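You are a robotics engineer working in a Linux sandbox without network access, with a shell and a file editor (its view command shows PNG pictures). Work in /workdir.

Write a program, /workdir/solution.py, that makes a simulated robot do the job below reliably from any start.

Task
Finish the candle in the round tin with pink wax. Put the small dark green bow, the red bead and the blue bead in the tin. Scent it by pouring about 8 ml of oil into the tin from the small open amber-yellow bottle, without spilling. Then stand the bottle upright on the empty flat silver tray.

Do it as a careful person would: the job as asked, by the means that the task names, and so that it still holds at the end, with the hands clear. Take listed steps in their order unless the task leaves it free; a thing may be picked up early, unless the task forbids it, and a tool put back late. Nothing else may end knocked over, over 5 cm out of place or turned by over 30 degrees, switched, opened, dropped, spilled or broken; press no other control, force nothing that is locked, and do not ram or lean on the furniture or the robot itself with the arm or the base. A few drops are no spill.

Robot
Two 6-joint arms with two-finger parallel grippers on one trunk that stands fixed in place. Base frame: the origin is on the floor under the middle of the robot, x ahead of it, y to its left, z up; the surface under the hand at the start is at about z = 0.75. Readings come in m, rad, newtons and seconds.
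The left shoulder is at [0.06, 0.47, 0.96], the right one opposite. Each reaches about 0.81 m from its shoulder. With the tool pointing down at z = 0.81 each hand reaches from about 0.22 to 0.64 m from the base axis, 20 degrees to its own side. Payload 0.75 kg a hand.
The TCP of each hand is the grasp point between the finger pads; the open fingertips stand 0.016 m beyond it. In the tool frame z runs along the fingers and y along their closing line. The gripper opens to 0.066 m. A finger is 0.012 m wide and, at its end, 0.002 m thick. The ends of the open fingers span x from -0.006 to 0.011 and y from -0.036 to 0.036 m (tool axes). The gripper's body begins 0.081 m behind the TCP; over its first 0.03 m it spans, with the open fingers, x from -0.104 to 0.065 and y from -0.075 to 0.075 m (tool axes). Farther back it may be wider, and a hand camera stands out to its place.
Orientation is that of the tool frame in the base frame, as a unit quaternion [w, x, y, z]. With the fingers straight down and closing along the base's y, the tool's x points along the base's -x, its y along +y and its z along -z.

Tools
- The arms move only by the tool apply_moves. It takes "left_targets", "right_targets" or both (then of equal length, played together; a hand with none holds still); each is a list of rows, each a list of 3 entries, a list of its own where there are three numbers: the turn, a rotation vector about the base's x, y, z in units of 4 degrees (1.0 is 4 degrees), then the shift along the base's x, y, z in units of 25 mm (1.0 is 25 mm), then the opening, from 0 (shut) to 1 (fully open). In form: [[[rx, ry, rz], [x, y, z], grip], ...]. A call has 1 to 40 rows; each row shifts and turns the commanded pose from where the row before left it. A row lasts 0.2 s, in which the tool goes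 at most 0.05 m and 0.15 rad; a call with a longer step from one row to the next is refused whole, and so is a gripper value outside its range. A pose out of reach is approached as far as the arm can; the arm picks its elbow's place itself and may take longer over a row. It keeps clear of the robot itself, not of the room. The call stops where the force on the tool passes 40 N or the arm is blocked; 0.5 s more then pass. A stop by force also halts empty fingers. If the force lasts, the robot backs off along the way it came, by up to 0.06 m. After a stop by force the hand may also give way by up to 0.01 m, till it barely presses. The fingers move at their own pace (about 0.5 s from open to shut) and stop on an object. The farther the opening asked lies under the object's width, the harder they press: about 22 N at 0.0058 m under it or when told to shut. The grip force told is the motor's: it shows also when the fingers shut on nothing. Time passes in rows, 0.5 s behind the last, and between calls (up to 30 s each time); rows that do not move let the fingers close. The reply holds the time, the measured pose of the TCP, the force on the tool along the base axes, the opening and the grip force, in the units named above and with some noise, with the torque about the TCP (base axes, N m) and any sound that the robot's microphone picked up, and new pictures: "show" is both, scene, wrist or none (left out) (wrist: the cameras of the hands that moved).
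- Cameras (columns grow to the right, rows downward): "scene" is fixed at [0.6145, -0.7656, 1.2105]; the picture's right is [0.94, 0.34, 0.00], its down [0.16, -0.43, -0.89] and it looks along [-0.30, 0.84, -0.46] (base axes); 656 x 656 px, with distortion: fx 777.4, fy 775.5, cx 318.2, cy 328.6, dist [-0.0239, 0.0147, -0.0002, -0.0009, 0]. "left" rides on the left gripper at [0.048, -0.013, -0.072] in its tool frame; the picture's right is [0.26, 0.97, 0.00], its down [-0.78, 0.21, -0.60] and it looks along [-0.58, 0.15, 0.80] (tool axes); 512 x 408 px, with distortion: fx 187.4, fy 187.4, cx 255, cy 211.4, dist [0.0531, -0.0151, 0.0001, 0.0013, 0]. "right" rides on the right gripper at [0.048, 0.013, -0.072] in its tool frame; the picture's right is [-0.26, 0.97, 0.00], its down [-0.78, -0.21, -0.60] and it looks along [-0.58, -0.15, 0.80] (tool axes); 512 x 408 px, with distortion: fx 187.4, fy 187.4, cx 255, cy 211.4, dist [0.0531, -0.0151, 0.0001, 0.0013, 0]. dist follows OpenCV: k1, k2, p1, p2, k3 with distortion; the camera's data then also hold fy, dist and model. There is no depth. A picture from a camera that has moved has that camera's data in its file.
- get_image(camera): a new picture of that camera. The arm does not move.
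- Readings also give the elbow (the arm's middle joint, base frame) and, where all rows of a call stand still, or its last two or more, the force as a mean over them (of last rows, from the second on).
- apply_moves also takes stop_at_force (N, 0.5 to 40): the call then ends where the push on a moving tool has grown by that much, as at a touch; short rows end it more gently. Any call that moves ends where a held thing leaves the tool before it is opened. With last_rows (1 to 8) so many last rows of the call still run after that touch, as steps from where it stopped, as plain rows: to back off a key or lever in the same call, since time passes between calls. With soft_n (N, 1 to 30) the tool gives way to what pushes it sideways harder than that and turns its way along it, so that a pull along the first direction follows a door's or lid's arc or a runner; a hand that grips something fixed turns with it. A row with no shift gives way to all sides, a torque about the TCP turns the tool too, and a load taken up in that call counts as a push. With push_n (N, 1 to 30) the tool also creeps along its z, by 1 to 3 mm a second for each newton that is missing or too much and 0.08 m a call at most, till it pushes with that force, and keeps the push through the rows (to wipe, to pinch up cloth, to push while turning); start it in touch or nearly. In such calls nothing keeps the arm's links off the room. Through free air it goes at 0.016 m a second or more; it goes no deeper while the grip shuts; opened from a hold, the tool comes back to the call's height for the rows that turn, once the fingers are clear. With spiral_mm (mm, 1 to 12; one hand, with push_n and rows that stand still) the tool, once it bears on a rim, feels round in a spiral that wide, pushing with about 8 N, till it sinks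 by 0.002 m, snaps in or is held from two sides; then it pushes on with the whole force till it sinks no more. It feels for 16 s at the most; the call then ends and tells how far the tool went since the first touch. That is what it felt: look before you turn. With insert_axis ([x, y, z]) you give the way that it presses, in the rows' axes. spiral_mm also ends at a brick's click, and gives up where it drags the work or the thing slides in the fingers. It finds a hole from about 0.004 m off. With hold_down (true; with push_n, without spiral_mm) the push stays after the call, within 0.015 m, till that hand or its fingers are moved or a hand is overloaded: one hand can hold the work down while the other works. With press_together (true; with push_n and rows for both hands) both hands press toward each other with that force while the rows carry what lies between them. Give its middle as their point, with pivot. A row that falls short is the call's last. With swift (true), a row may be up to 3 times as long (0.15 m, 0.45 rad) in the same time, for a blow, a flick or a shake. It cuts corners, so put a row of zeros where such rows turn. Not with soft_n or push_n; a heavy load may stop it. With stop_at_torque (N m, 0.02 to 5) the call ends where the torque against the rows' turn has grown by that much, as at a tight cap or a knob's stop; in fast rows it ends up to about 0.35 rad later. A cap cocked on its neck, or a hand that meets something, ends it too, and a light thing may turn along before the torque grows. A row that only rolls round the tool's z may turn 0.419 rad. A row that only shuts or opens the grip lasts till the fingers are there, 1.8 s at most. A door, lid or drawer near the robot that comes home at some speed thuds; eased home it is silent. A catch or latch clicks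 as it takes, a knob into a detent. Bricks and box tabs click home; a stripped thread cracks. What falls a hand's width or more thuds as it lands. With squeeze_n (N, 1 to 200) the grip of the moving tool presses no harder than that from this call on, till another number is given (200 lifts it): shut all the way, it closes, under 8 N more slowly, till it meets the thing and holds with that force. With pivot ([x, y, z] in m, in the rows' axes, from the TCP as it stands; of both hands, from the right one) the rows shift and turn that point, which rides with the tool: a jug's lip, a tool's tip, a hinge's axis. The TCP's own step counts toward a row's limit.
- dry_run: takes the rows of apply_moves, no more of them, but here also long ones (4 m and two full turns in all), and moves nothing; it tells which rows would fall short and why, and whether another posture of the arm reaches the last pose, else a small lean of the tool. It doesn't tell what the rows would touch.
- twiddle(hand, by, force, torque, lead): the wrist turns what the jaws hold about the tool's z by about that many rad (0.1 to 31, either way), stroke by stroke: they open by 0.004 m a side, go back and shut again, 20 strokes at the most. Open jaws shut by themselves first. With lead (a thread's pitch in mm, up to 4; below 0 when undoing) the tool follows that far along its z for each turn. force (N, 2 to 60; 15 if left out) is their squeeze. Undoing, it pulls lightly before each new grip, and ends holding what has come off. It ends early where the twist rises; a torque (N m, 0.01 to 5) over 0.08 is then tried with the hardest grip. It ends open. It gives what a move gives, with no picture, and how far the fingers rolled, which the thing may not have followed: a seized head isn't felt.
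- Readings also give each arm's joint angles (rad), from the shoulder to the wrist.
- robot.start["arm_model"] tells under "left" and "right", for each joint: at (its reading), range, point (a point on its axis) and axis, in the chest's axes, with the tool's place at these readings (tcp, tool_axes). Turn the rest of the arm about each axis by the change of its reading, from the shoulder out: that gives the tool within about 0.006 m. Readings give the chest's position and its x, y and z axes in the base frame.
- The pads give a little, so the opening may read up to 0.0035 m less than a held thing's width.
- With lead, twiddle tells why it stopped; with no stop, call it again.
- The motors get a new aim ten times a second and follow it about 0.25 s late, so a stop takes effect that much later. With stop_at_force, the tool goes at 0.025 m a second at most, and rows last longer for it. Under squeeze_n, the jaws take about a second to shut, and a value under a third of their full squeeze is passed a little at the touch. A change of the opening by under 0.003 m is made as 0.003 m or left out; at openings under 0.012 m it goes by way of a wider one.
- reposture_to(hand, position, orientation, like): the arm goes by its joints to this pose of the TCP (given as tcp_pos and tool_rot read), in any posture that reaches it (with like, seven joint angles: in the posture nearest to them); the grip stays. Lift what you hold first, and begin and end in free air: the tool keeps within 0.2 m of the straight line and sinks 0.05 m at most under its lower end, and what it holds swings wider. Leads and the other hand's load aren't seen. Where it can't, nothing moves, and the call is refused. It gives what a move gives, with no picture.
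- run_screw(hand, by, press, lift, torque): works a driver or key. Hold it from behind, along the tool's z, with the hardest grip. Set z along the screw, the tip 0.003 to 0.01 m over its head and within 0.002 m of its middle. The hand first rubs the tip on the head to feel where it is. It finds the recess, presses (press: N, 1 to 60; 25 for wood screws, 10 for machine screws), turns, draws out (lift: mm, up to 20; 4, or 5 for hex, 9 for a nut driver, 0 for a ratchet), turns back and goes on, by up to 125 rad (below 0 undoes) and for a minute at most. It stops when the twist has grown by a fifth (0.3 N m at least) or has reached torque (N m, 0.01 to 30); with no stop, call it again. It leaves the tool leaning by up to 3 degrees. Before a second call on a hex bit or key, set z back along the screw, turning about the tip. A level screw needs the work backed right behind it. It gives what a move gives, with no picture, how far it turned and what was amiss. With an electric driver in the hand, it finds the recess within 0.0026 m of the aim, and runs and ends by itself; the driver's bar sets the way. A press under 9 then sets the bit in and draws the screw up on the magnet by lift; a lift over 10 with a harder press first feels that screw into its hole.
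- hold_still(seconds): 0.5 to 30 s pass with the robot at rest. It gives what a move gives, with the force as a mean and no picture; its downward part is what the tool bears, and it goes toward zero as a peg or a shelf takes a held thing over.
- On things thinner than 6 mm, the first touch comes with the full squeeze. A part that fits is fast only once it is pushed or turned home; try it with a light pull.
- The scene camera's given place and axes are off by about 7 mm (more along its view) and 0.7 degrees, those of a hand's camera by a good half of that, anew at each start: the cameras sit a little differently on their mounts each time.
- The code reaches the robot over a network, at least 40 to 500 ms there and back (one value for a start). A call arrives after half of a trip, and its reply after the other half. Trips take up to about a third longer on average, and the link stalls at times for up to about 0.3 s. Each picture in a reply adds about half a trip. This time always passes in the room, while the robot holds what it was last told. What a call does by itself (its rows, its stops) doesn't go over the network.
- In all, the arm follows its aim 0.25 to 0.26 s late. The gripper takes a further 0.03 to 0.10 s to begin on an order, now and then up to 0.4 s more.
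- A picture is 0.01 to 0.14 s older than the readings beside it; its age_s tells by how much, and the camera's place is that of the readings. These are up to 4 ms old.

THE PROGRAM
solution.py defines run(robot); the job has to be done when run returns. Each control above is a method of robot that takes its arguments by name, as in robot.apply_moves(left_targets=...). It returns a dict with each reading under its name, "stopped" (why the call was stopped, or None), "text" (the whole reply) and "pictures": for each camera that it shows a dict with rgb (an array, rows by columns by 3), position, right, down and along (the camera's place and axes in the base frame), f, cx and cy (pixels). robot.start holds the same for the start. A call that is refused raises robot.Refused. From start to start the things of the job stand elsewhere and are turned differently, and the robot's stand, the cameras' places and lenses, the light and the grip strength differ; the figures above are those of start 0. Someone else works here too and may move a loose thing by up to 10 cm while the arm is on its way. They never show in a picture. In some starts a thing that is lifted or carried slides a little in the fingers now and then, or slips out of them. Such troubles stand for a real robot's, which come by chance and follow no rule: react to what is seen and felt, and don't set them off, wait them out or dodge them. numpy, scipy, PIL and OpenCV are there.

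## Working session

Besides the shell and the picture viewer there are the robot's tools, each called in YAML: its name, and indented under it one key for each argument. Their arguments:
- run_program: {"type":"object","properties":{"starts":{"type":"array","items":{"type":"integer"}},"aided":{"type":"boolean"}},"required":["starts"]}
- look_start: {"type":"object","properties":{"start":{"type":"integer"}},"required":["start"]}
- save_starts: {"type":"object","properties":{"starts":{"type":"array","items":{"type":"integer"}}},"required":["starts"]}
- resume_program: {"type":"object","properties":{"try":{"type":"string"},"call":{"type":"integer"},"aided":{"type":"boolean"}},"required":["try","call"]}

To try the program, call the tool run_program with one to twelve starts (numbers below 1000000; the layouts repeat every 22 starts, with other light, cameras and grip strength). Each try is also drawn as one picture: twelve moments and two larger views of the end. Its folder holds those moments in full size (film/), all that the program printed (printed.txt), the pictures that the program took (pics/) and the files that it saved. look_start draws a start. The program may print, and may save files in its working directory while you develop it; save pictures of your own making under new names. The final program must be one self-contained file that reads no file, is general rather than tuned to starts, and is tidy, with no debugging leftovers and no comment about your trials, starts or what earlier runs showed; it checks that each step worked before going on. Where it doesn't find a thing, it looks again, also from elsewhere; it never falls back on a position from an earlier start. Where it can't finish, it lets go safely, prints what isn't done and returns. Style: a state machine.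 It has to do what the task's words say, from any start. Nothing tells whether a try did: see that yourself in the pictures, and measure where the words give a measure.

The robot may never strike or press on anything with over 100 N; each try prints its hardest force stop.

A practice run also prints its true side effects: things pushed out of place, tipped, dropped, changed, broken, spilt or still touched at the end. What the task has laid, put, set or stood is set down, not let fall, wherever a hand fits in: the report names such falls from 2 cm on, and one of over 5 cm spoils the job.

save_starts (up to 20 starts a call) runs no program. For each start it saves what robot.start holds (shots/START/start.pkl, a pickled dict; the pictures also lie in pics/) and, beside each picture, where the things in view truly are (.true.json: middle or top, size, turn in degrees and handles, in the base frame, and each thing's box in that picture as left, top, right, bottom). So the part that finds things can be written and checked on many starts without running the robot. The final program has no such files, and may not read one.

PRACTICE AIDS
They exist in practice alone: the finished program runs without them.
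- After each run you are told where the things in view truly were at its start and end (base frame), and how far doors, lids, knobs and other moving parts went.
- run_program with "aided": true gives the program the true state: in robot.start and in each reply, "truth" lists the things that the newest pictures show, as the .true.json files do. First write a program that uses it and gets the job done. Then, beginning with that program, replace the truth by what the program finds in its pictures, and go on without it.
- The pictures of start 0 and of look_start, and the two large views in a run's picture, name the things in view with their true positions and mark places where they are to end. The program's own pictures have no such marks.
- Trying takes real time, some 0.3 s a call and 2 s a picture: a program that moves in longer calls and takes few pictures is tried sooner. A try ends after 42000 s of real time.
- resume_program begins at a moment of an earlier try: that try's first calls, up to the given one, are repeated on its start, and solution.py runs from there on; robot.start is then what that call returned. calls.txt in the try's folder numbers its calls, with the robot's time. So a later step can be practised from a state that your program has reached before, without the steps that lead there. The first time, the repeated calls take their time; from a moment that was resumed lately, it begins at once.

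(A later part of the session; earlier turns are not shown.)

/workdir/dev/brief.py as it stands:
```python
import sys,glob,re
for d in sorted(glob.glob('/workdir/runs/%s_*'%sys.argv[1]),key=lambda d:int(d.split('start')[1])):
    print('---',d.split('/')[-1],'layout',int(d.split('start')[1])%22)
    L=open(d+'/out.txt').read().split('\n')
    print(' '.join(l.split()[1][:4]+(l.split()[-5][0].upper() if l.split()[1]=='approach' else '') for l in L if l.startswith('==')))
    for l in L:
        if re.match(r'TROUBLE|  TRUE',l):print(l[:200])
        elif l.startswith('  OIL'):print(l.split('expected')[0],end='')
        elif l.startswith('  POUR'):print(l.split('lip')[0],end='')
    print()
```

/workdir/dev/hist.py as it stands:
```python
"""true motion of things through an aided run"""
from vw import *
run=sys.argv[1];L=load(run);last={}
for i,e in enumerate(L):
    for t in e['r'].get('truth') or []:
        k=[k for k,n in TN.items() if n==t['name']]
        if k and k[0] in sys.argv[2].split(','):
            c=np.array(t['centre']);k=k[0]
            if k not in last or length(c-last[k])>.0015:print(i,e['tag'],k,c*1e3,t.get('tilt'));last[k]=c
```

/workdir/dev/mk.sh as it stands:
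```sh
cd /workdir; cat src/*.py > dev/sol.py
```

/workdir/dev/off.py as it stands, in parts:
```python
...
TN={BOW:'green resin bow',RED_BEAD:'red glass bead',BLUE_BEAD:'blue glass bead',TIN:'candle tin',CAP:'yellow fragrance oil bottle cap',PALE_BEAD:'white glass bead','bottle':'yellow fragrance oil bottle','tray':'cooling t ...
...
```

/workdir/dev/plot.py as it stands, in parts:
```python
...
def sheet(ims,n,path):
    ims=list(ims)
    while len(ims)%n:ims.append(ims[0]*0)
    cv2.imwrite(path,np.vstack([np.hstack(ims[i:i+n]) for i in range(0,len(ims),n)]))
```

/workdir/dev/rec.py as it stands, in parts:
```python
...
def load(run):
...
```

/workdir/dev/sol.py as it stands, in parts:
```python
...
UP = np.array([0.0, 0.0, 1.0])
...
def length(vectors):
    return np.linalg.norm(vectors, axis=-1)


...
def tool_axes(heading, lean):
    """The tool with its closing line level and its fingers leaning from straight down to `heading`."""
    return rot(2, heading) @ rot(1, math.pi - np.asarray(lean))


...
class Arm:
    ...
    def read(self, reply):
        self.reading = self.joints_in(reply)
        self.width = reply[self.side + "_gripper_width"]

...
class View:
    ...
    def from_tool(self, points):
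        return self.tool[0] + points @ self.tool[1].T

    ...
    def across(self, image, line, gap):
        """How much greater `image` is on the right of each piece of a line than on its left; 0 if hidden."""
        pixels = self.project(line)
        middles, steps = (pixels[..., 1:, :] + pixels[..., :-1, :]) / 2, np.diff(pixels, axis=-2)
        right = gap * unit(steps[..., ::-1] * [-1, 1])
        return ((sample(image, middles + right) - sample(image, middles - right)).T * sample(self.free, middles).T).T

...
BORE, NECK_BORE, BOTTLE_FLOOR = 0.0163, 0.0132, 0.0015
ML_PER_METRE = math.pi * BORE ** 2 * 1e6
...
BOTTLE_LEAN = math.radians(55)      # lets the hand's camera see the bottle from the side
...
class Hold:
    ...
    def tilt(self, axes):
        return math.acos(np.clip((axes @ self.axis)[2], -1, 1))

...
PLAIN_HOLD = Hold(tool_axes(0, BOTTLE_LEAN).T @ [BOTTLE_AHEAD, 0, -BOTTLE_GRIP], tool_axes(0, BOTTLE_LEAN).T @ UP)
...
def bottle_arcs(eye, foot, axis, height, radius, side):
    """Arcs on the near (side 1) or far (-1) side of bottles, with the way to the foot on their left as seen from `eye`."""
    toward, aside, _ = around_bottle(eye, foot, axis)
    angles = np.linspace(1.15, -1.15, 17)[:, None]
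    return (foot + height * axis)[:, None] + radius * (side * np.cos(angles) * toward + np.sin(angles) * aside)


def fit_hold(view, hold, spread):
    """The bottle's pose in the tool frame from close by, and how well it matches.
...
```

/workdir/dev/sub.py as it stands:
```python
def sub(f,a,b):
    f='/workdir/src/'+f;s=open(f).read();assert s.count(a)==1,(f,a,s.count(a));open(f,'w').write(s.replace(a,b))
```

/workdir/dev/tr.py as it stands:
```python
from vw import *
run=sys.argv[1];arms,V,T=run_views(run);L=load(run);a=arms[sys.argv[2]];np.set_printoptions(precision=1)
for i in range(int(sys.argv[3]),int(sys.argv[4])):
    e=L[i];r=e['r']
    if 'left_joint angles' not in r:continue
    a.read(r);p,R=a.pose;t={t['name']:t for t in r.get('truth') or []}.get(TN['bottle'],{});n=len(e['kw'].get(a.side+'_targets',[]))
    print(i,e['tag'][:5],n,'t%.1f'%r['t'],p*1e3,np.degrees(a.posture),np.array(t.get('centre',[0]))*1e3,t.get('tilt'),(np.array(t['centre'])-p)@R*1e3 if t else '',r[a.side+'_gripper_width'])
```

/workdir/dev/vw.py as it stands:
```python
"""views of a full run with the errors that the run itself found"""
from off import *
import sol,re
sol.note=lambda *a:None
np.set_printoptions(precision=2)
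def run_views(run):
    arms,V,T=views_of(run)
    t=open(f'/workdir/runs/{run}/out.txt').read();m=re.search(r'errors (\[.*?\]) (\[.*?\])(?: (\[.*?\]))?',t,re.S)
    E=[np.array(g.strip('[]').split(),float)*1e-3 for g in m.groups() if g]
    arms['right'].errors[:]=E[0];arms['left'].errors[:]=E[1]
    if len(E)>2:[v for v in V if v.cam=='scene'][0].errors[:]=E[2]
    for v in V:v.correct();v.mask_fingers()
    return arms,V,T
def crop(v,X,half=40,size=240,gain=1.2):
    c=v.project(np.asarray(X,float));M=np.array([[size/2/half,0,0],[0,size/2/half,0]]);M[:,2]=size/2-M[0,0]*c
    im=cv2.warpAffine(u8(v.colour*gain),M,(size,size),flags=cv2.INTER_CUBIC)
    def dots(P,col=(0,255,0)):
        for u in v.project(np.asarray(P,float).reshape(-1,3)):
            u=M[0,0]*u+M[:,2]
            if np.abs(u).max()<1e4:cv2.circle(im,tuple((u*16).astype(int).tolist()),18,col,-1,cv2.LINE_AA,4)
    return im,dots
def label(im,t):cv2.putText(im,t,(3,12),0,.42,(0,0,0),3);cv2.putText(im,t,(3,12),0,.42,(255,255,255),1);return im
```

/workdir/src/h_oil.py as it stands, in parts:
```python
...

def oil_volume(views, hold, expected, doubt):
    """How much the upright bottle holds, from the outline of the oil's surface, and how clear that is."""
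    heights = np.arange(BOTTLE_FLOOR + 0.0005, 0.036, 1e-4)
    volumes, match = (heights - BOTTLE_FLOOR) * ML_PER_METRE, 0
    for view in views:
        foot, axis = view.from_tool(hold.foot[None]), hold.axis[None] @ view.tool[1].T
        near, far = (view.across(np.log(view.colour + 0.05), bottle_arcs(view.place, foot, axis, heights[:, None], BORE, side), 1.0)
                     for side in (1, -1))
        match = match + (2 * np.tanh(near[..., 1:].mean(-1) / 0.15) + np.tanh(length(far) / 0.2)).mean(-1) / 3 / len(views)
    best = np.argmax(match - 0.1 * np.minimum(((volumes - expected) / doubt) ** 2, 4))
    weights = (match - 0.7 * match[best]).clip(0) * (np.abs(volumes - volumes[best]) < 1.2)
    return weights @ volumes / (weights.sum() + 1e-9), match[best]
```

```bash
cd /workdir; python3 dev/brief.py 013; for s in 46 48 50 51; do echo $s; (cd dev; python3 hist.py 013_start$s tin); done
```

```text
--- 013_start46 layout 2
surv choo apprR nip deli drop choo apprR nip deli drop choo apprR nip deli drop choo apprL gras deli pour pour pour stan insp choo park
  OIL 10.4 0.89   POUR [88.62 88.77  0.  ] from 10.4 keep 6.4   TRUE tilt 89 lip onward -5.4 aside -1.4 over rim 36.2
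  OIL 5.22 0.82   POUR [91.93 91.43 -1.26] from 5.22 keep 2.54   TRUE tilt 92 lip onward -3.4 aside 0.3 over rim 33.7
  OIL 2.38 0.69 
--- 013_start47 layout 3
surv choo apprR nip deli drop choo apprR nip deli drop choo apprR nip deli drop choo apprR gras deli pour pour pour pour pour stan insp choo park
  OIL 10.59 0.82   POUR [88.42 88.43  0.  ] from 10.59 keep 6.59   TRUE tilt 89 lip onward -6.7 aside 2.6 over rim 32.4
  OIL 5.91 0.72   POUR [92.15 92.3  -0.72] from 5.91 keep 2.76   TRUE tilt 90 lip onward -0.5 aside 6.8 over rim 34.2
  OIL 4.86 0.82   POUR [94.86 95.37  1.92] from 4.86 keep 2.7   TRUE tilt 91 lip onward -6.1 aside 3.8 over rim 31.4
  OIL 3.94 0.61   POUR [97.03 96.48  4.02] from 3.94 keep 2.66   TRUE tilt 93 lip onward -10.8 aside 8.7 over rim 41.7
  OIL 2.74 0.58 
--- 013_start48 layout 4
surv choo apprR nip deli drop choo apprR nip deli drop choo apprR nip deli drop choo apprR gras deli pour pour pour stan insp choo park
  OIL 10.64 0.88   POUR [88.38 88.21  0.  ] from 10.64 keep 6.64   TRUE tilt 88 lip onward -6.1 aside -1.1 over rim 32.5
  OIL 6.24 0.78   POUR [92.22 92.16 -0.58] from 6.24 keep 2.82   TRUE tilt 93 lip onward -9.6 aside 3.1 over rim 38.2
  OIL 2.08 0.68 
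--- 013_start49 layout 5
surv choo apprR nip deli drop choo apprR nip deli drop choo apprR nip deli drop choo apprR gras deli pour pour pour stan insp choo park
  OIL 11.36 0.92   POUR [87.65 87.5   0.  ] from 11.36 keep 7.36   TRUE tilt 87 lip onward -7.9 aside -1.3 over rim 26.0
  OIL 7.23 0.88   POUR [91.55 91.33 -0.27] from 7.23 keep 3.55   TRUE tilt 92 lip onward -4.0 aside 3.4 over rim 30.7
  OIL 3.29 0.79 
--- 013_start50 layout 6
surv choo apprR nip deli drop choo apprR nip deli drop choo apprR nip deli drop choo apprL gras deli pour pour pour pour stan insp choo park
  OIL 11.45 0.88   POUR [87.55 87.22  0.  ] from 11.45 keep 7.45   TRUE tilt 87 lip onward -1.3 aside -1.1 over rim 31.1
  OIL 7.32 0.89   POUR [91.24 91.08 -0.47] from 7.32 keep 3.65   TRUE tilt 91 lip onward -1.9 aside -2.2 over rim 32.9
  OIL 6.54 0.89   POUR [94.37 93.98  2.61] from 6.54 keep 3.61   TRUE tilt 96 lip onward -3.5 aside 2.3 over rim 30.2
  OIL 1.8 0.58 
--- 013_start51 layout 7
surv choo apprR nip deli drop choo apprR nip deli drop choo apprR nip deli drop choo apprL gras deli pour pour pour pour pour hand choo apprL gras deli pour pour hand choo apprL gras deli pour pour reco deli pour reco deli pour pour stan insp choo park
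  OIL 10.67 0.9   POUR [88.35 88.22  0.  ] from 10.67 keep 6.67   TRUE tilt 88 lip onward -6.7 aside -0.7 over rim 39.5
  OIL 5.03 0.89   POUR [90.83 90.65 -2.  ] from 5.03 keep 2.78   TRUE tilt 88 lip onward -10.6 aside -4.8 over rim 34.1
  OIL 6.23 0.77   POUR [94.61 95.07  1.86] from 6.23 keep 2.84   TRUE tilt 95 lip onward -6.0 aside -3.0 over rim 55.5
  OIL 24.28 0.66   POUR [103.78 104.03  21.69] from 24.28 keep 13.47   TRUE tilt 104 lip onward -6.0 aside -2.3 over rim 48.4
  OIL 26.47 0.49   POUR [104.   103.67  32.39] from 26.47 keep 14.57   TRUE tilt 99 lip onward -6.6 aside 0.7 over rim 38.6
  OIL 26.8 0.65   POUR [104.   103.18  32.29] from 26.8 keep 14.73   TRUE tilt 104 lip onward -3.2 aside 0.6 over rim 32.9
  OIL 15.65 0.11 TROUBLE the level of the oil is not seen
  OIL 15.56 0.11 TROUBLE the level of the oil is not seen
  OIL 28.47 0.49   POUR [104.   105.23  33.16] from 28.47 keep 15.57   TRUE tilt 106 lip onward -9.6 aside 2.8 over rim 53.7
  OIL 0.87 0.73 
46
0  tin [548. -47. 763.] 0
86 drop:red bead tin [547. -51. 763.] 0
110 drop:blue bead tin [545. -50. 763.] 0
142 pour:bottle tin [547. -50. 763.] 0
156 stand:bottle tin [544. -38. 763.] 0
48
0  tin [546. -47. 763.] 0
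54 drop:green bow tin [548. -48. 763.] 0
150 pour:bottle tin [547. -50. 763.] 0
50
0  tin [ 365. -100.  763.] 0
80 drop:red bead tin [367. -99. 763.] 0
51
0  tin [554. -46. 763.] 0
80 drop:red bead tin [552. -47. 763.] 0
143 pour:bottle tin [552. -49. 763.] 0
281 stand:bottle tin [554. -49. 763.] 0
```

```bash
cd /workdir/dev; cat > oil.py <<'E'
"""sheet of the gauge pictures of a run, with fitted hold and level"""
from vw import *
def gauge_views(run):
    arms,V,T=run_views(run);L=load(run);out=[]
    for a,b in zip(V,V[1:]):
        if b.i==a.i+1 and a.cam==b.cam!='scene' and a.tag.startswith('pour') and len(L[a.i-1]['kw'].get(a.cam+'_targets',[]))==12:out.append((a,b))
    return out,L
def fit(v,hold=PLAIN_HOLD):
    for sp in ((0.008,0.002,0.008,0.15,0.02),(0.003,0.001,0.003,0.04,0.015)):hold,m=fit_hold(v,hold,np.array(sp))
    return hold,m
if __name__=='__main__':
    ims=[]
    for run in sys.argv[1].split(','):
        G,L=gauge_views(run);vols=[float(l.split()[1]) for l in open(f'/workdir/runs/{run}/out.txt') if l.startswith('  OIL')]
        for (a,b),vol in list(zip(G,vols))[:int(sys.argv[2])]:
            hold,m=fit(a);foot,ax=a.from_tool(hold.foot[None]),hold.axis[None]@a.tool[1].T
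            im,d=crop(a,foot[0]+.018*ax[0],50,380,1.3)
            for s in(1,-1):d(bottle_arcs(a.place,foot,ax,BOTTLE_FLOOR+vol/ML_PER_METRE,BORE,s)[0,::4])
            d(bottle_arcs(a.place,foot,ax,BOTTLE_FLOOR,BORE,1)[0,::4],(255,0,0))
            t={t['name']:t for t in a.truth or []}.get(TN['bottle'],{})
            ims.append(label(im,f'{run} {a.i} {vol} m{m:.2f} tilt {t.get("tilt")}'))
    sheet(ims,4,'/workdir/viz/a.png')
E
python3 oil.py 013_start50,013_start51,013_start47 4; sed -n '/== pour/,$p' ../runs/013_start51/out.txt | head -60
```

```text
== pour bottle left call 122 cpu 16
  hold [ 3.52  0.05 -3.17] [ 1.64 -0.02] 0.42 0.0328
  OIL 10.67 0.9 expected None [np.float64(10.63), np.float64(10.7)]
  travel 17 [-0.6   1.18  4.28] [-0.86  1.02  0.97  1.    0.33 -1.16] top 0.83
  hold [ 3.36 -1.03 -3.28] [ 0.31 -0.14] 0.4 0.0328
  see tin left [550.44 -49.62] moved [ 1.13 -1.05] 0.72
  reach [-0.94  1.19 -0.65]
  half [ 0.93  1.75 -0.46] miss [3.78 2.53]
  POUR [88.35 88.22  0.  ] from 10.67 keep 6.67 lip [ 4.36  1.83 62.63]
  TRUE tilt 88 lip onward -6.7 aside -0.7 over rim 39.5
  back [ 2.02  1.21 -1.73]
== pour bottle left call 134 cpu 17
  hold [ 5.07 -0.44 -2.97] [0.61 0.13] 0.46 0.0328
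  OIL 5.03 0.89 expected 6.665840957704827 [np.float64(5.02), np.float64(5.03)]
  see tin left [550.74 -50.27] moved [ 1.42 -1.69] 0.65
  reach [ 2.66  0.26 -1.35]
  half [ 1.77  1.7  -3.1 ] miss [4.6  2.56]
  POUR [90.83 90.65 -2.  ] from 5.03 keep 2.78 lip [ 5.08  2.79 57.6 ]
  TRUE tilt 88 lip onward -10.6 aside -4.8 over rim 34.1
  back [ 2.37  1.42 -4.74]
== pour bottle left call 143 cpu 18
  hold [ 4.46 -0.5  -8.2 ] [-1.29  0.81] 0.4 0.0328
  OIL 6.23 0.77 expected 2.783805891479611 [np.float64(6.27), np.float64(6.19)]
  travel 4 [ -2.29   2.65 -11.77] [-0.87  1.06  0.91  0.79  0.4  -0.95] top 0.835
  hold [ 4.16 -0.2  -7.81] [-2.19  0.44] 0.54 0.0328
  travel 4 [ 0.23 -0.01  1.07] [-0.87  1.05  0.86  0.7   0.43 -0.87] top 0.835
  hold [ 3.98 -0.69 -7.74] [-2.45  0.83] 0.5 0.0328
  see tin left [550.11 -51.74] moved [ 0.79 -3.17] 0.7
  reach [0.04 0.68 1.14]
  half [ 2.47 -0.25 10.1 ] miss [5.61 0.12]
  POUR [94.61 95.07  1.86] from 6.23 keep 2.84 lip [ 7.56  0.07 79.1 ]
  TRUE tilt 95 lip onward -6.0 aside -3.0 over rim 55.5
  back [ 2.43 -0.86  9.  ]
== pour bottle left call 156 cpu 19
  hold [ 5.04  0.02 -7.38] [-2.55  0.97] 0.41 0.0328
  OIL 24.28 0.66 expected 2.844175943768887 [np.float64(24.29), np.float64(24.26)]
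  travel 4 [1.93 1.19 3.96] [-0.88  1.07  0.81  0.68  0.46 -0.86] top 0.846
  hold [ 4.49 -0.11 -7.35] [-1.83  1.35] 0.5 0.0328
  see tin left [552.39 -53.07] moved [ 3.08 -4.5 ] 0.68
  travel 15 [-2.15 -0.31 -4.14] [-0.82  1.08  0.84  0.1   0.31 -0.11] top 0.839
  hold [ 3.87  0.01 -7.28] [-2.7   1.07] 0.5 0.0328
  see tin left [551.78 -52.98] moved [-0.61  0.09] 0.61
  reach [-0.55 -0.63 -1.99]
  half [ 1.42 -0.02  3.6 ] miss [ 4.06 -1.23]
  POUR [103.78 104.03  21.69] from 24.28 keep 13.47 lip [ 6.78 -2.16 72.02]
  TRUE tilt 104 lip onward -6.0 aside -2.3 over rim 48.4
  back [ 2.03 -0.88  5.12]
== pour bottle left call 173 cpu 20
  hold [ 2.44 -0.55 -8.46] [-3.38  0.67] 0.43 0.0328
  OIL 26.47 0.49 expected 13.471367899571705 [np.float64(26.47), np.float64(26.46)]
== hand_over bottle left call 176 cpu 20
  travel 32 [ 0.79 -2.91  0.93] [-1.17  0.75  1.47  1.28  0.69 -1.86] top 0.841
  reach [0.71 0.53 1.04]
  down [-0.12 -0.17  0.15]
== choose bottle left call 182 cpu 20
  see bottle scene [404.99 -20.97] moved [-0.91 -1.1 ] 0.71
  see tin scene [550.01 -52.  ] moved [-2.38  1.07] 0.91
  see tray scene [466. 244.] moved [-8. -4.] 0.57
  worth right [0.92 0.59 -inf]
  worth left [ 0.99 -0.07  0.98]
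```

View /workdir/viz/a.png

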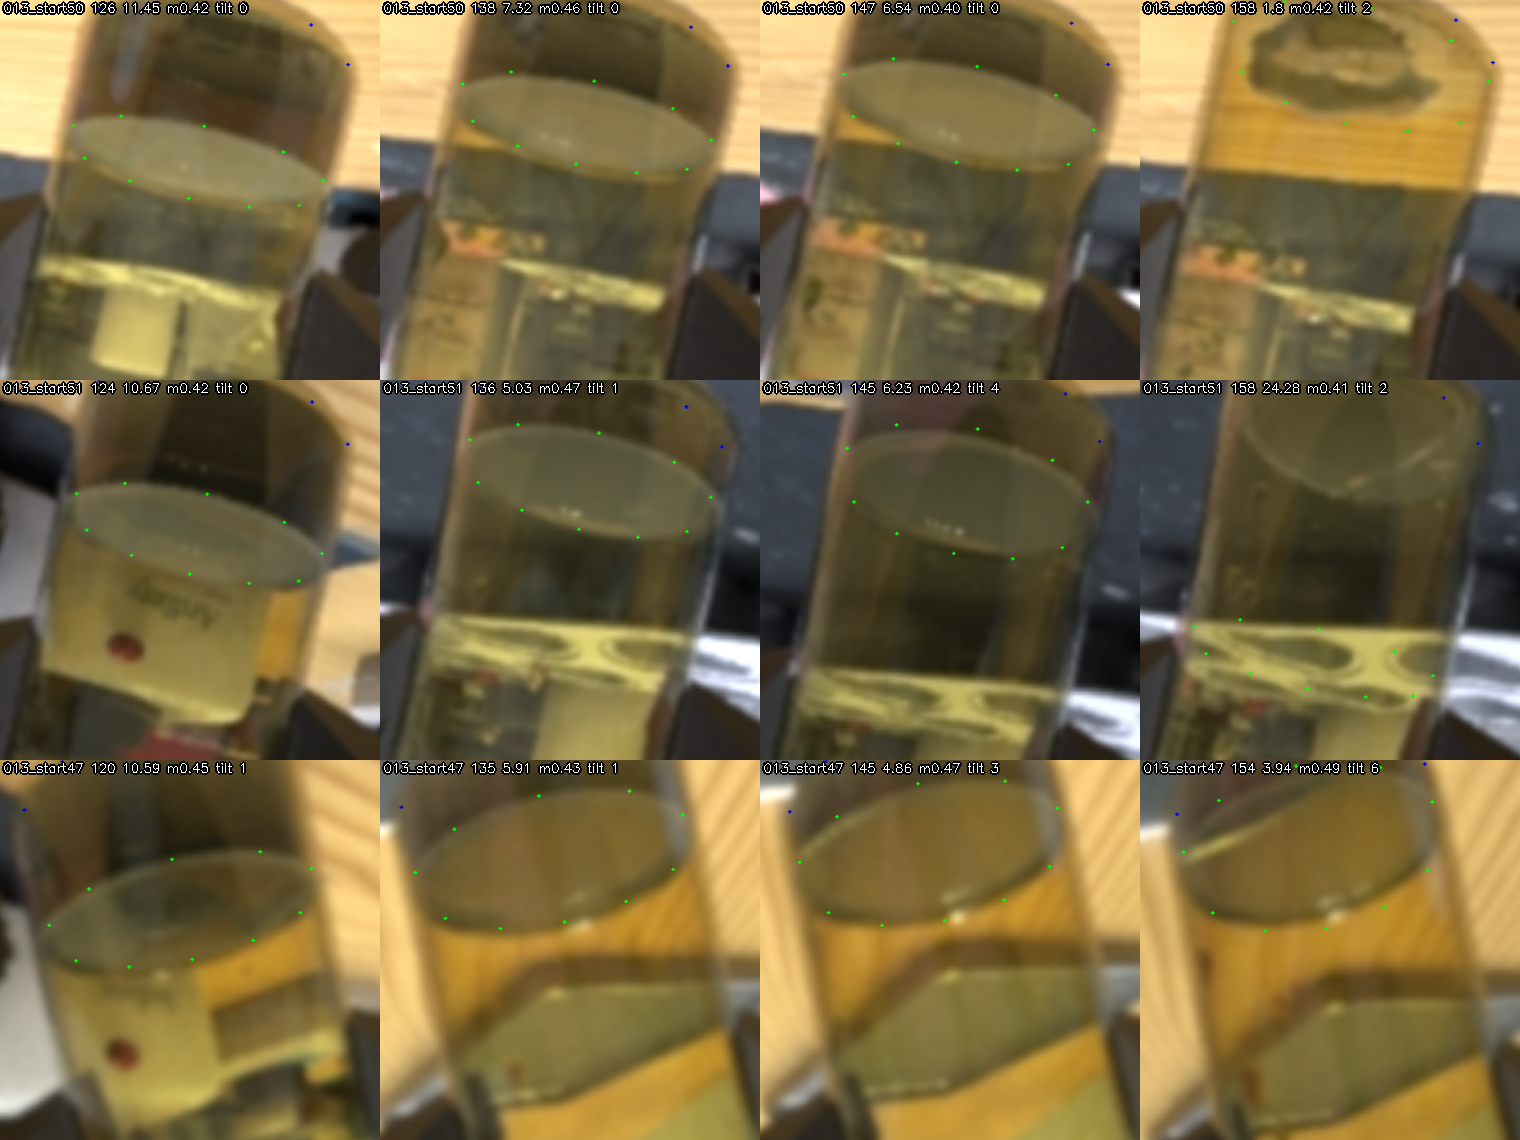

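```bash
cd /workdir/dev; sed -n '/== pour/,/== stand/p' ../runs/013_start50/out.txt;  python3 tr.py 013_start50 left 126 160
```

```text
== pour bottle left call 124 cpu 18
  hold [4.63 0.73 1.44] [-1.29 -0.23] 0.42 0.0339
  OIL 11.45 0.88 expected None [np.float64(11.41), np.float64(11.5)]
  travel 19 [-1.53  5.24 -4.88] [-1.18  0.87  1.31  1.31  0.54 -1.71] top 0.826
  hold [6.11 1.48 1.92] [-0.56 -1.11] 0.47 0.0339
  see tin left [371.5  -99.72] moved [3.32 2.99] 0.74
  reach [-0.11  0.52 -1.92]
  half [-1.2   0.83 -3.13] miss [1.54 1.22]
  POUR [87.55 87.22  0.  ] from 11.45 keep 7.45 lip [ 1.08  1.25 56.91]
  TRUE tilt 87 lip onward -1.3 aside -1.1 over rim 31.1
  back [-1.22 -1.26  0.11]
== pour bottle left call 136 cpu 19
  hold [ 5.63 -0.    2.25] [-0.5  -0.52] 0.47 0.0339
  OIL 7.32 0.89 expected 7.4520566676012105 [np.float64(7.28), np.float64(7.36)]
  see tin left [ 371.6 -100. ] moved [3.42 2.71] 0.72
  reach [-1.59  2.36  0.46]
  half [-2.04  4.52 -0.35] miss [0.65 5.17]
  POUR [91.24 91.08 -0.47] from 7.32 keep 3.65 lip [ 1.43  4.27 58.17]
  TRUE tilt 91 lip onward -1.9 aside -2.2 over rim 32.9
  back [-1.08  1.55  3.6 ]
== pour bottle left call 145 cpu 19
  hold [ 4.18 -0.12  1.48] [-2.18 -0.35] 0.41 0.0339
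  OIL 6.54 0.89 expected 3.645448561470963 [np.float64(6.51), np.float64(6.57)]
  see tin left [ 372.34 -101.01] moved [4.16 1.7 ] 0.69
  reach [-1.53 -1.29 -1.06]
  half [ 0.78 -0.25 -0.5 ] miss [3.5  0.12]
  POUR [94.37 93.98  2.61] from 6.54 keep 3.61 lip [ 4.97  0.16 55.12]
  TRUE tilt 96 lip onward -3.5 aside 2.3 over rim 30.2
  back [ 2.05 -1.08 -2.4 ]
== pour bottle left call 156 cpu 20
  hold [2.99 0.3  1.58] [-2.01 -0.71] 0.42 0.0336
  OIL 1.8 0.58 expected 3.6066807240180925 [np.float64(1.77), np.float64(1.83)]
== stand bottle left call 159 cpu 20
128 pour: 18 t206.3 [397.5 -85.2 820.8] [-67.7  49.8  75.   74.9  31.2 -98. ] [400. -85. 816.] 1 [2.6 1.4 4.5] 0.0339
131 pour: 1 t207.6 [398.6 -87.7 823.2] [-67.7  49.9  74.6  75.7  31.  -98. ] [400. -89. 818.] 1 [ 3.1 -0.5  4.6] 0.0339
132 pour: 14 t211.0 [397.5 -87.4 822. ] [-67.7  49.9  74.4  73.8  31.   -3.4] [400. -87. 818.] 72 [ 1.5 -2.1  4. ] 0.0339
133 pour: 11 t213.9 [397.3 -87.4 822.8] [-67.7  49.8  74.4  73.5  31.   20.3] [400. -88. 819.] 87 [ 0.1 -1.7  4.4] 0.0339
134 pour: 10 t216.5 [397.1 -87.5 823.2] [-67.7  49.8  74.3  73.   31.   20.7] [400. -88. 820.] 87 [ 0.5 -1.2  4.1] 0.0339
136 pour: 21 t221.4 [397.5 -89.5 825.2] [-67.7  49.6  74.9  76.4  30.4 -98.4] [399. -90. 820.] 0 [3.3 0.3 4.4] 0.0339
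137 pour: 12 t224.4 [397.6 -89.3 825.3] [-67.7  49.6  74.9  76.4  30.4 -98.5] [399. -90. 821.] 0 [2.5 0.1 3.8] 0.0339
141 pour: 15 t228.6 [397.1 -87.2 824.5] [-67.7  49.5  74.7  74.   30.9   2.1] [400. -87. 821.] 76 [ 1.3 -1.5  4. ] 0.0339
142 pour: 11 t231.4 [397.7 -87.6 825.8] [-67.7  49.5  74.4  73.3  31.2  27.6] [401. -88. 823.] 91 [ 0.9 -1.   4.2] 0.0339
143 pour: 10 t234.0 [397.9 -88.1 827.4] [-67.7  49.4  74.3  73.3  31.2  27.6] [401. -89. 824.] 91 [ 0.2 -1.2  4.6] 0.0339
145 pour: 22 t239.1 [398.1 -90.1 828.4] [-67.7  49.4  74.9  76.8  30.4 -98.9] [399. -90. 824.] 0 [3.2 0.6 3.1] 0.0339
146 pour: 12 t242.1 [398.  -89.8 828.5] [-67.7  49.4  75.   76.9  30.4 -98.9] [399. -90. 824.] 0 [3.1 0.3 3.4] 0.0339
150 pour: 2 t243.8 [396.4 -95.9 823.6] [-67.9  50.8  71.8  70.3  31.2 -92. ] [398. -96. 820.] 2 [2.  0.7 3.3] 0.0339
151 pour: 1 t244.5 [397.1 -99.1 824.6] [-67.9  51.2  70.7  69.2  31.2 -90.5] [399. -99. 821.] 2 [1.9 1.  3.4] 0.0339
152 pour: 15 t248.1 [399.4 -98.1 825.2] [-67.7  51.4  69.6  65.9  32.   15.4] [403. -97. 823.] 78 [ 2.6 -0.7  3.4] 0.0339
153 pour: 14 t251.5 [400.8 -97.8 825.2] [-67.7  51.6  69.2  65.9  32.5  46.1] [404. -98. 824.] 96 [ 1.6 -0.3  3. ] 0.0339
154 pour: 10 t254.1 [400.8 -97.8 825.2] [-67.7  51.6  69.2  65.9  32.5  46.4] [404. -98. 823.] 96 [ 1.  -0.9  3.6] 0.0339
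156 pour: 24 t259.7 [400.7 -98.9 823.3] [-67.7  51.8  70.1  69.4  31.4 -90.9] [401. -99. 820.] 2 [2.4 0.  2.2] 0.0336
157 pour: 12 t262.7 [400.5 -98.8 822.8] [-67.7  51.8  70.2  69.6  31.3 -91.1] [401. -98. 819.] 2 [3.  1.  2.3] 0.0336
```

```bash
cd /workdir/dev; cat > pv.py <<'E'
from vw import *
ims=[]
for run in sys.argv[1].split(','):
    arms,V,T=run_views(run);L=load(run)
    for v in V:
        t={t['name']:t for t in v.truth or []}.get(TN['bottle'],{})
        if v.cam=='scene' and t.get('tilt',0)>60:
            im,d=crop(v,np.array(t['centre'])-[0,0,.015],60,380,1.1);ims.append(label(im,f'{run} {v.i} tilt {t["tilt"]}'))
sheet(ims,4,'/workdir/viz/a.png')
E
python3 pv.py 013_start50,013_start47,013_start46,013_start49
```

```text
(no output)
```

View /workdir/viz/a.png

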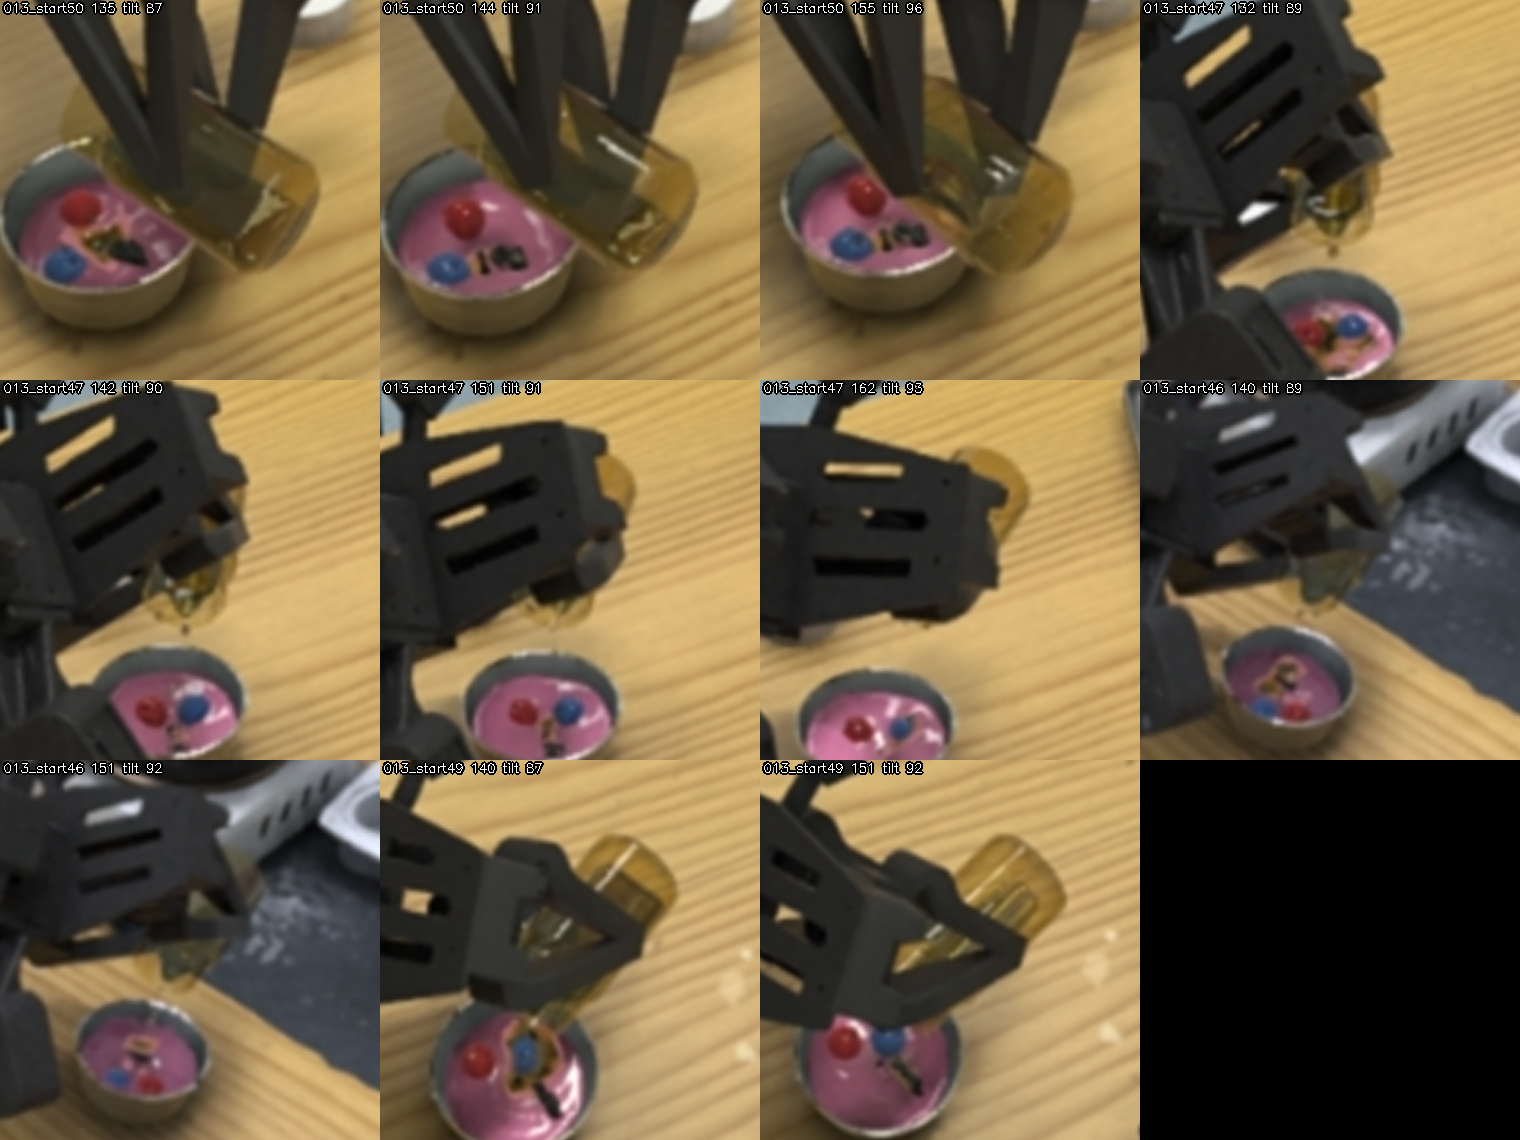

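```bash
cd /workdir/dev; cat > holdcmp.py <<'E'
from vw import *
np.set_printoptions(precision=1)
for run in sys.argv[1].split(','):
    arms,V,T=run_views(run);L=load(run);print(run)
    H=[l for l in open(f'/workdir/runs/{run}/out.txt') if l.startswith('  hold')]
    for v in V:
        t={t['name']:t for t in v.truth or []}.get(TN['bottle'],{})
        if v.arm and t and .028<v.width<.04 and v.tag.endswith('bottle') and L[v.i-1]['name']=='apply_moves':
            c=tool_axes(0,BOTTLE_LEAN)@((np.array(t['centre'])-v.tool[0])@v.tool[1])
            print(' ',v.i,v.tag[:5],'true centre',c*1e3,'tilt',t['tilt'],'tool tilt %.1f'%np.degrees(PLAIN_HOLD.tilt(v.tool[1])),'|',H.pop(0).strip() if H else '')
E
python3 holdcmp.py 013_start47,013_start51,013_start46 | head -60
```

```text
013_start47
  117 grasp true centre [  2.1   1.9 -13.5] tilt 1 tool tilt 0.6 | hold [ 3.91  0.65 -4.7 ] [0.05 0.02] 0.43 0.0329
  120 pour: true centre [  1.7   2.  -14.1] tilt 1 tool tilt 0.7 | hold [ 3.65  0.92 -4.31] [-0.1  -0.38] 0.45 0.0329
  123 pour: true centre [  1.2   0.4 -12.8] tilt 1 tool tilt 1.0 | hold [ 2.14  0.38 -4.11] [-0.86  0.09] 0.42 0.0326
  135 pour: true centre [  1.5  -0.1 -13. ] tilt 1 tool tilt 1.2 | hold [ 2.38  0.21 -5.19] [-0.88 -0.3 ] 0.42 0.0326
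  145 pour: true centre [  2.9   0.5 -13.2] tilt 3 tool tilt 1.2 | hold [ 4.57  0.25 -5.24] [-2.49 -0.53] 0.46 0.0326
  154 pour: true centre [  4.    0.6 -18.5] tilt 6 tool tilt 1.3 | hold [ 5.98 -0.27 -9.77] [-4.89 -1.35] 0.44 0.0328
  165 pour: true centre [  3.8  -0.3 -17.9] tilt 3 tool tilt 4.8 | hold [  4.7   -0.68 -10.06] [-5.96 -0.81] 0.54 0.0328
  168 stand true centre [  3.5   2.1 -20.7] tilt 2 tool tilt 4.7 | hold [  5.     0.4  -10.91] [-7.36 -0.47] 0.56 0.0328
013_start51
  121 grasp true centre [ 4.7  1.  -8.7] tilt 0 tool tilt 0.4 | hold [ 3.29 -0.   -2.85] [1.27 0.14] 0.41 0.0328
  124 pour: true centre [ 4.8  0.4 -9.7] tilt 0 tool tilt 0.5 | hold [ 3.52  0.05 -3.17] [ 1.64 -0.02] 0.42 0.0328
  127 pour: true centre [ 4.7  2.7 -8.5] tilt 2 tool tilt 1.6 | hold [ 3.36 -1.03 -3.28] [ 0.31 -0.14] 0.4 0.0328
  136 pour: true centre [ 4.3  2.9 -9.6] tilt 1 tool tilt 0.5 | hold [ 5.07 -0.44 -2.97] [0.61 0.13] 0.46 0.0328
  145 pour: true centre [  4.7   2.9 -14.2] tilt 4 tool tilt 0.2 | hold [ 4.46 -0.5  -8.2 ] [-1.29  0.81] 0.4 0.0328
  148 pour: true centre [  4.6   3.  -13.4] tilt 2 tool tilt 2.2 | hold [ 4.16 -0.2  -7.81] [-2.19  0.44] 0.54 0.0328
  150 pour: true centre [  3.7   2.6 -12.9] tilt 1 tool tilt 2.2 | hold [ 3.98 -0.69 -7.74] [-2.45  0.83] 0.5 0.0328
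  158 pour: true centre [  4.4   3.9 -13.8] tilt 2 tool tilt 1.7 | hold [ 5.04  0.02 -7.38] [-2.55  0.97] 0.41 0.0328
  161 pour: true centre [  4.4   3.3 -13.4] tilt 1 tool tilt 2.4 | hold [ 4.49 -0.11 -7.35] [-1.83  1.35] 0.5 0.0328
  164 pour: true centre [  3.3   3.4 -13.2] tilt 1 tool tilt 2.4 | hold [ 3.87  0.01 -7.28] [-2.7   1.07] 0.5 0.0328
  175 pour: true centre [  3.    3.6 -14. ] tilt 1 tool tilt 2.4 | hold [ 2.44 -0.55 -8.46] [-3.38  0.67] 0.43 0.0328
  201 grasp true centre [ 5.4  2.5 -8.3] tilt 1 tool tilt 1.1 | hold [ 3.31  0.03 -1.93] [-0.33  0.23] 0.46 0.0328
  204 pour: true centre [ 3.5  4.2 -7.1] tilt 2 tool tilt 1.1 | hold [ 2.37 -0.87 -2.17] [0.65 0.4 ] 0.4 0.0328
  206 pour: true centre [  4.7   3.4 -10.6] tilt 3 tool tilt 1.7 | hold [ 3.01 -0.2  -5.24] [-0.38  0.13] 0.42 0.0328
  216 pour: true centre [  5.1   2.7 -13.4] tilt 6 tool tilt 0.3 | hold [ 6.29 -1.39 -7.61] [-4.43  0.31] 0.38 0.0326
  238 grasp true centre [ 4.4  1.4 -9.9] tilt 1 tool tilt 0.2 | hold [ 2.21 -0.51 -4.25] [-1.43  0.18] 0.42 0.0328
  241 pour: true centre [ 3.4  3.6 -8.5] tilt 2 tool tilt 2.3 | hold [ 2.23  0.22 -3.04] [-1.31  0.04] 0.44 0.0328
  249 pour: true centre [ 5.1  3.9 -9.9] tilt 2 tool tilt 2.5 | hold [ 3.74 -0.71 -4.46] [-2.44 -0.16] 0.38 0.0328
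  255 pour: true centre [ 5.2  4.3 -9.8] tilt 2 tool tilt 2.5 | hold [ 3.46 -0.21 -4.55] [-2.16 -0.46] 0.4 0.0328
  261 pour: true centre [ 5.   3.9 -9.5] tilt 2 tool tilt 2.6 | hold [ 3.83  0.4  -4.74] [-1.51  0.19] 0.41 0.0328
  272 pour: true centre [ 5.6  2.5 -9. ] tilt 1 tool tilt 0.3 | hold [ 4.66 -0.86 -3.55] [-0.9  -0.03] 0.45 0.0328
  276 stand true centre [  6.4  -0.  -10.1] tilt 6 tool tilt 5.7 | hold [ 3.46 -0.12 -4.72] [-1.49 -0.33] 0.43 0.0328
013_start46
  127 grasp true centre [-4.  -0.5 -5.3] tilt 0 tool tilt 0.4 | hold [-0.57 -0.51  2.37] [0.31 0.28] 0.51 0.033
  130 pour: true centre [-3.7 -0.2 -5.6] tilt 0 tool tilt 0.5 | hold [-0.65 -0.2   1.73] [1.01 0.72] 0.53 0.033
  133 pour: true centre [-3.  -0.1 -6.1] tilt 2 tool tilt 1.5 | hold [-0.66 -0.01  1.01] [-0.4   0.46] 0.43 0.033
  143 pour: true centre [-3.5 -0.1 -5.6] tilt 0 tool tilt 0.8 | hold [-0.14 -0.28  1.97] [-0.44  0.31] 0.49 0.033
  154 pour: true centre [-3.4 -0.1 -6.1] tilt 1 tool tilt 1.7 | hold [0.02 0.06 1.54] [-0.71  0.47] 0.44 0.0329
  157 stand true centre [-4.1  2.8 -5.7] tilt 3 tool tilt 0.4 | hold [-0.86  0.33  1.42] [-1.96  0.14] 0.55 0.0328
```

```bash
cd /workdir/dev; cat > touch.py <<'E'
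"""calls around which the tin moved, with the hand's and load's true gaps to the rim"""
from vw import *
np.set_printoptions(precision=1)
for run in sys.argv[1].split(','):
    arms,V,T=run_views(run);L=load(run);last=None;rows={}
    for i,e in enumerate(L):
        r=e['r'];t={t['name']:t for t in r.get('truth') or []};tin=t.get('candle tin')
        side=[s for s in arms if s+'_targets' in e['kw']]
        if side and tin:
            a=arms[side[0]];a.read(r);p,R=a.pose;c=np.array(tin['centre']);o=t.get(TN.get(e['tag'].split(':')[1]),{})
            rows[i]=f"   {i} {e['tag']} n{len(e['kw'][a.side+'_targets'])} tcp-tin {(p-c)*1e3} w{a.width*1e3:.0f} lean {np.degrees(np.arccos(-R[2,2])):.0f} y {R[:2,1]} load-tin {(np.array(o.get('centre',c))-c)*1e3} t{o.get('tilt')} tin {c[:2]*1e3} {tin['yaw']}"
        if tin:
            c=np.r_[tin['centre'],tin['yaw']*3e-4]
            if last is not None and length(c-last)>.0016:
                print(run);[print(rows[k]) for k in sorted(rows)[-3:]]
            last=c
E
python3 touch.py 013_start46,013_start48,013_start50,013_start51
```

```text
013_start46
   84 drop:red bead n1 tcp-tin [-5.8 -8.2 27.7] w12 lean 30 y [-0.5  0.9] load-tin [ -8. -10.  15.] t48 tin [548. -47.] 115.0
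   85 drop:red bead n4 tcp-tin [-6.3 -8.2 26.1] w20 lean 30 y [-0.5  0.9] load-tin [ -7. -11.  -2.] t34 tin [548. -48.] 114.0
   86 drop:red bead n4 tcp-tin [-5.9 -3.8 64.2] w20 lean 29 y [-0.5  0.9] load-tin [-7. -9. -2.] t33 tin [547. -51.] 113.0
013_start46
   108 drop:blue bead n1 tcp-tin [-9.8 -2.9 25.4] w13 lean 29 y [-0.5  0.9] load-tin [-12.  -4.  13.] t29 tin [547. -50.] 114.0
   109 drop:blue bead n4 tcp-tin [-9.6 -1.6 24.6] w20 lean 29 y [-0.5  0.9] load-tin [-14.   2.  -2.] t38 tin [547. -51.] 112.0
   110 drop:blue bead n4 tcp-tin [-6.6  0.  65.4] w20 lean 29 y [-0.5  0.9] load-tin [-14.   0.  -2.] t38 tin [545. -50.] 116.0
013_start46
   152 pour:bottle n22 tcp-tin [32.3  4.2 57.6] w33 lean 53 y [0.5 0.9] load-tin [29.  6. 52.] t1 tin [547. -49.] 117.0
   153 pour:bottle n12 tcp-tin [32.1  4.3 57. ] w33 lean 53 y [0.5 0.9] load-tin [29.  6. 51.] t1 tin [547. -49.] 117.0
   156 stand:bottle n26 tcp-tin [-129.1  245.9   68.7] w33 lean 55 y [-0.7  0.7] load-tin [-133.  244.   63.] t3 tin [544. -38.] 121.0
013_start48
   52 drop:green bow n2 tcp-tin [-2.2  4.  24.2] w12 lean 30 y [-0.5  0.9] load-tin [3. 4. 5.] t20 tin [546. -47.] 22.0
   53 drop:green bow n1 tcp-tin [ 0.   4.8 25. ] w12 lean 29 y [-0.5  0.9] load-tin [5. 5. 6.] t20 tin [546. -47.] 22.0
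   54 drop:green bow n4 tcp-tin [-0.6  6.6 26.3] w20 lean 30 y [-0.5  0.9] load-tin [ 3.  8. -3.] t41 tin [548. -48.] 24.0
013_start50
   78 drop:red bead n1 tcp-tin [-7.4 -3.  44. ] w12 lean 11 y [ 0. -1.] load-tin [-8. -2. 34.] t1 tin [ 365. -100.] -33.0
   79 drop:red bead n2 tcp-tin [-6.7 -2.1 28.1] w12 lean 10 y [ 0. -1.] load-tin [-8.  0. 17.] t1 tin [ 365. -100.] -33.0
   80 drop:red bead n4 tcp-tin [-9.9 -4.4 24.7] w20 lean 10 y [ 0. -1.] load-tin [-15.   0.  -2.] t32 tin [367. -99.] -34.0
```

```bash
cd /workdir/dev; python3 - <<'E'
from sub import sub
sub('h_oil.py','''def oil_volume(views, hold, expected, doubt):
    """How much the upright bottle holds, from the outline of the oil's surface, and how clear that is."""
    heights = np.arange(BOTTLE_FLOOR + 0.0005, 0.036, 1e-4)
    volumes, match = (heights - BOTTLE_FLOOR) * ML_PER_METRE, 0
    for view in views:
        foot, axis = view.from_tool(hold.foot[None]), hold.axis[None] @ view.tool[1].T
        near, far = (view.across(np.log(view.colour + 0.05), bottle_arcs(view.place, foot, axis, heights[:, None], BORE, side), 1.0)
                     for side in (1, -1))
        match = match + (2 * np.tanh(near[..., 1:].mean(-1) / 0.15) + np.tanh(length(far) / 0.2)).mean(-1) / 3 / len(views)
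    best = np.argmax(match - 0.1 * np.minimum(((volumes - expected) / doubt) ** 2, 4))
''','''def oil_volume(views, hold, most):
    """How much the upright bottle holds, from the outline of the oil's surface, and how clear that is."""
    volumes, match = np.arange(0.5, most, 0.08), 0
    for view in views:
        middles = view.from_tool(hold.foot + np.outer(BOTTLE_FLOOR + volumes / ML_PER_METRE, hold.axis))
        near, far = (view.across(np.log(view.colour + 0.05), bottle_arcs(view.place, middles, UP, 0, BORE, side), 1.0)
                     for side in (1, -1))
        match = match + (2 * np.tanh(near[..., 1:].mean(-1) / 0.15) + np.tanh(length(far) / 0.2)).mean(-1) / 3 / len(views)
    best = match.argmax()
''')
E
sh mk.sh; cat > oilset.py <<'E'
"""all upright in-hand pictures by epoch between draughts; cached with the fitted holds"""
from vw import *
def build(run):
    f=f'/workdir/dev/cache/{run}.pkl'
    if os.path.exists(f):return pickle.load(open(f,'rb'))
    arms,V,T=run_views(run);L=load(run);ep=0;out=[];hold=PLAIN_HOLD;q={}
    rolled=[i for i,e in enumerate(L) if e['tag'].startswith('pour') and any(len(e['kw'].get(s+'_targets',[]))==10 and not np.any([r[0]+r[1] for r in e['kw'][s+'_targets']]) for s in arms)]
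    for v in V:
        if v.arm and .028<v.width<.04 and v.tag.endswith('bottle') and L[v.i-1]['name']=='apply_moves':
            if v.tag.startswith('grasp'):hold=PLAIN_HOLD
            for sp in ((0.003,0.001,0.003,0.04,0.015),(0.008,0.002,0.008,0.15,0.02)):
                h,m=fit_hold(v,hold,np.array(sp))
                if m>.33:break
            hold=h;v.hold,v.m,v.ep,v.run=h,m,sum(i<v.i for i in rolled),run
            v.rested=len(L[v.i-1]['kw'].get(v.cam+'_targets',[]))==12
            v.arm=None;out.append(v)
    os.makedirs('/workdir/dev/cache',exist_ok=True);pickle.dump(out,open(f,'wb'));return out
def runs(*ns):return [os.path.basename(d) for n in ns for d in sorted(glob.glob(f'/workdir/runs/{n}*'))]
if __name__=='__main__':
    for run in runs(*sys.argv[1:]):
        S=build(run);print(run)
        for ep in sorted({v.ep for v in S}):
            print('  ',ep,*['%d%s:%.2f(%.2f)'%(v.i,'*'*v.rested,*oil_volume([v],v.hold,13 if ep else 28)) for v in S if v.ep==ep])
E
python3 oilset.py 012 013
```

```text
012_start44
   0 125:10.84(0.89) 128*:11.03(0.88) 131*:10.50(0.79)
   1 140*:4.14(0.62)
   2 148*:4.04(0.65)
   3 158*:2.60(0.58) 161:3.29(0.69)
012_start45
   0 133:10.88(0.87) 136*:10.61(0.88) 139:10.70(0.93)
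   1 148*:5.55(0.89)
   2 157*:3.03(0.80)
   3 168*:2.39(0.76) 171:2.94(0.76)
013_start46
   0 127:10.57(0.85) 130*:10.64(0.86) 133:11.08(0.97)
   1 143*:5.27(0.81)
   2 154*:2.54(0.73) 157:3.56(0.70)
013_start47
   0 117:10.55(0.83) 120*:10.57(0.80) 123:10.66(0.79)
   1 135*:5.96(0.74)
   2 145*:4.68(0.79)
   3 154*:3.25(0.64)
   4 165*:2.36(0.54) 168:2.01(0.29)
013_start48
   0 123:10.26(0.90) 126*:10.58(0.86) 129:10.41(0.95)
   1 141*:6.02(0.81)
   2 156*:2.04(0.71) 160:3.09(0.51)
013_start49
   0 126:11.02(0.94) 129*:11.39(0.90) 132:11.79(0.95)
   1 143*:7.04(0.87)
   2 154*:3.26(0.80) 157:3.78(0.79)
013_start50
   0 123:10.96(0.88) 126*:11.36(0.88) 129:10.78(0.81)
   1 138*:7.36(0.89)
   2 147*:6.19(0.85)
   3 158*:1.75(0.53) 161:1.33(0.37)
013_start51
   0 121:10.82(0.88) 124*:10.86(0.88) 127:11.05(0.95)
   1 136*:5.05(0.90)
   2 145*:6.07(0.78) 148:5.26(0.54) 150:6.02(0.68)
   3 158*:4.94(0.18) 161:3.58(0.18) 164:2.92(0.42)
   4 175*:1.06(0.24) 201:1.14(0.44) 204:2.11(0.20) 206*:0.92(0.45)
   5 216*:0.80(0.31) 238:1.63(0.32) 241:2.83(0.21)
   6 249*:2.36(0.21) 255*:1.34(0.29) 261*:1.52(0.24)
   7 272*:0.66(0.72) 276:7.44(0.37)
```

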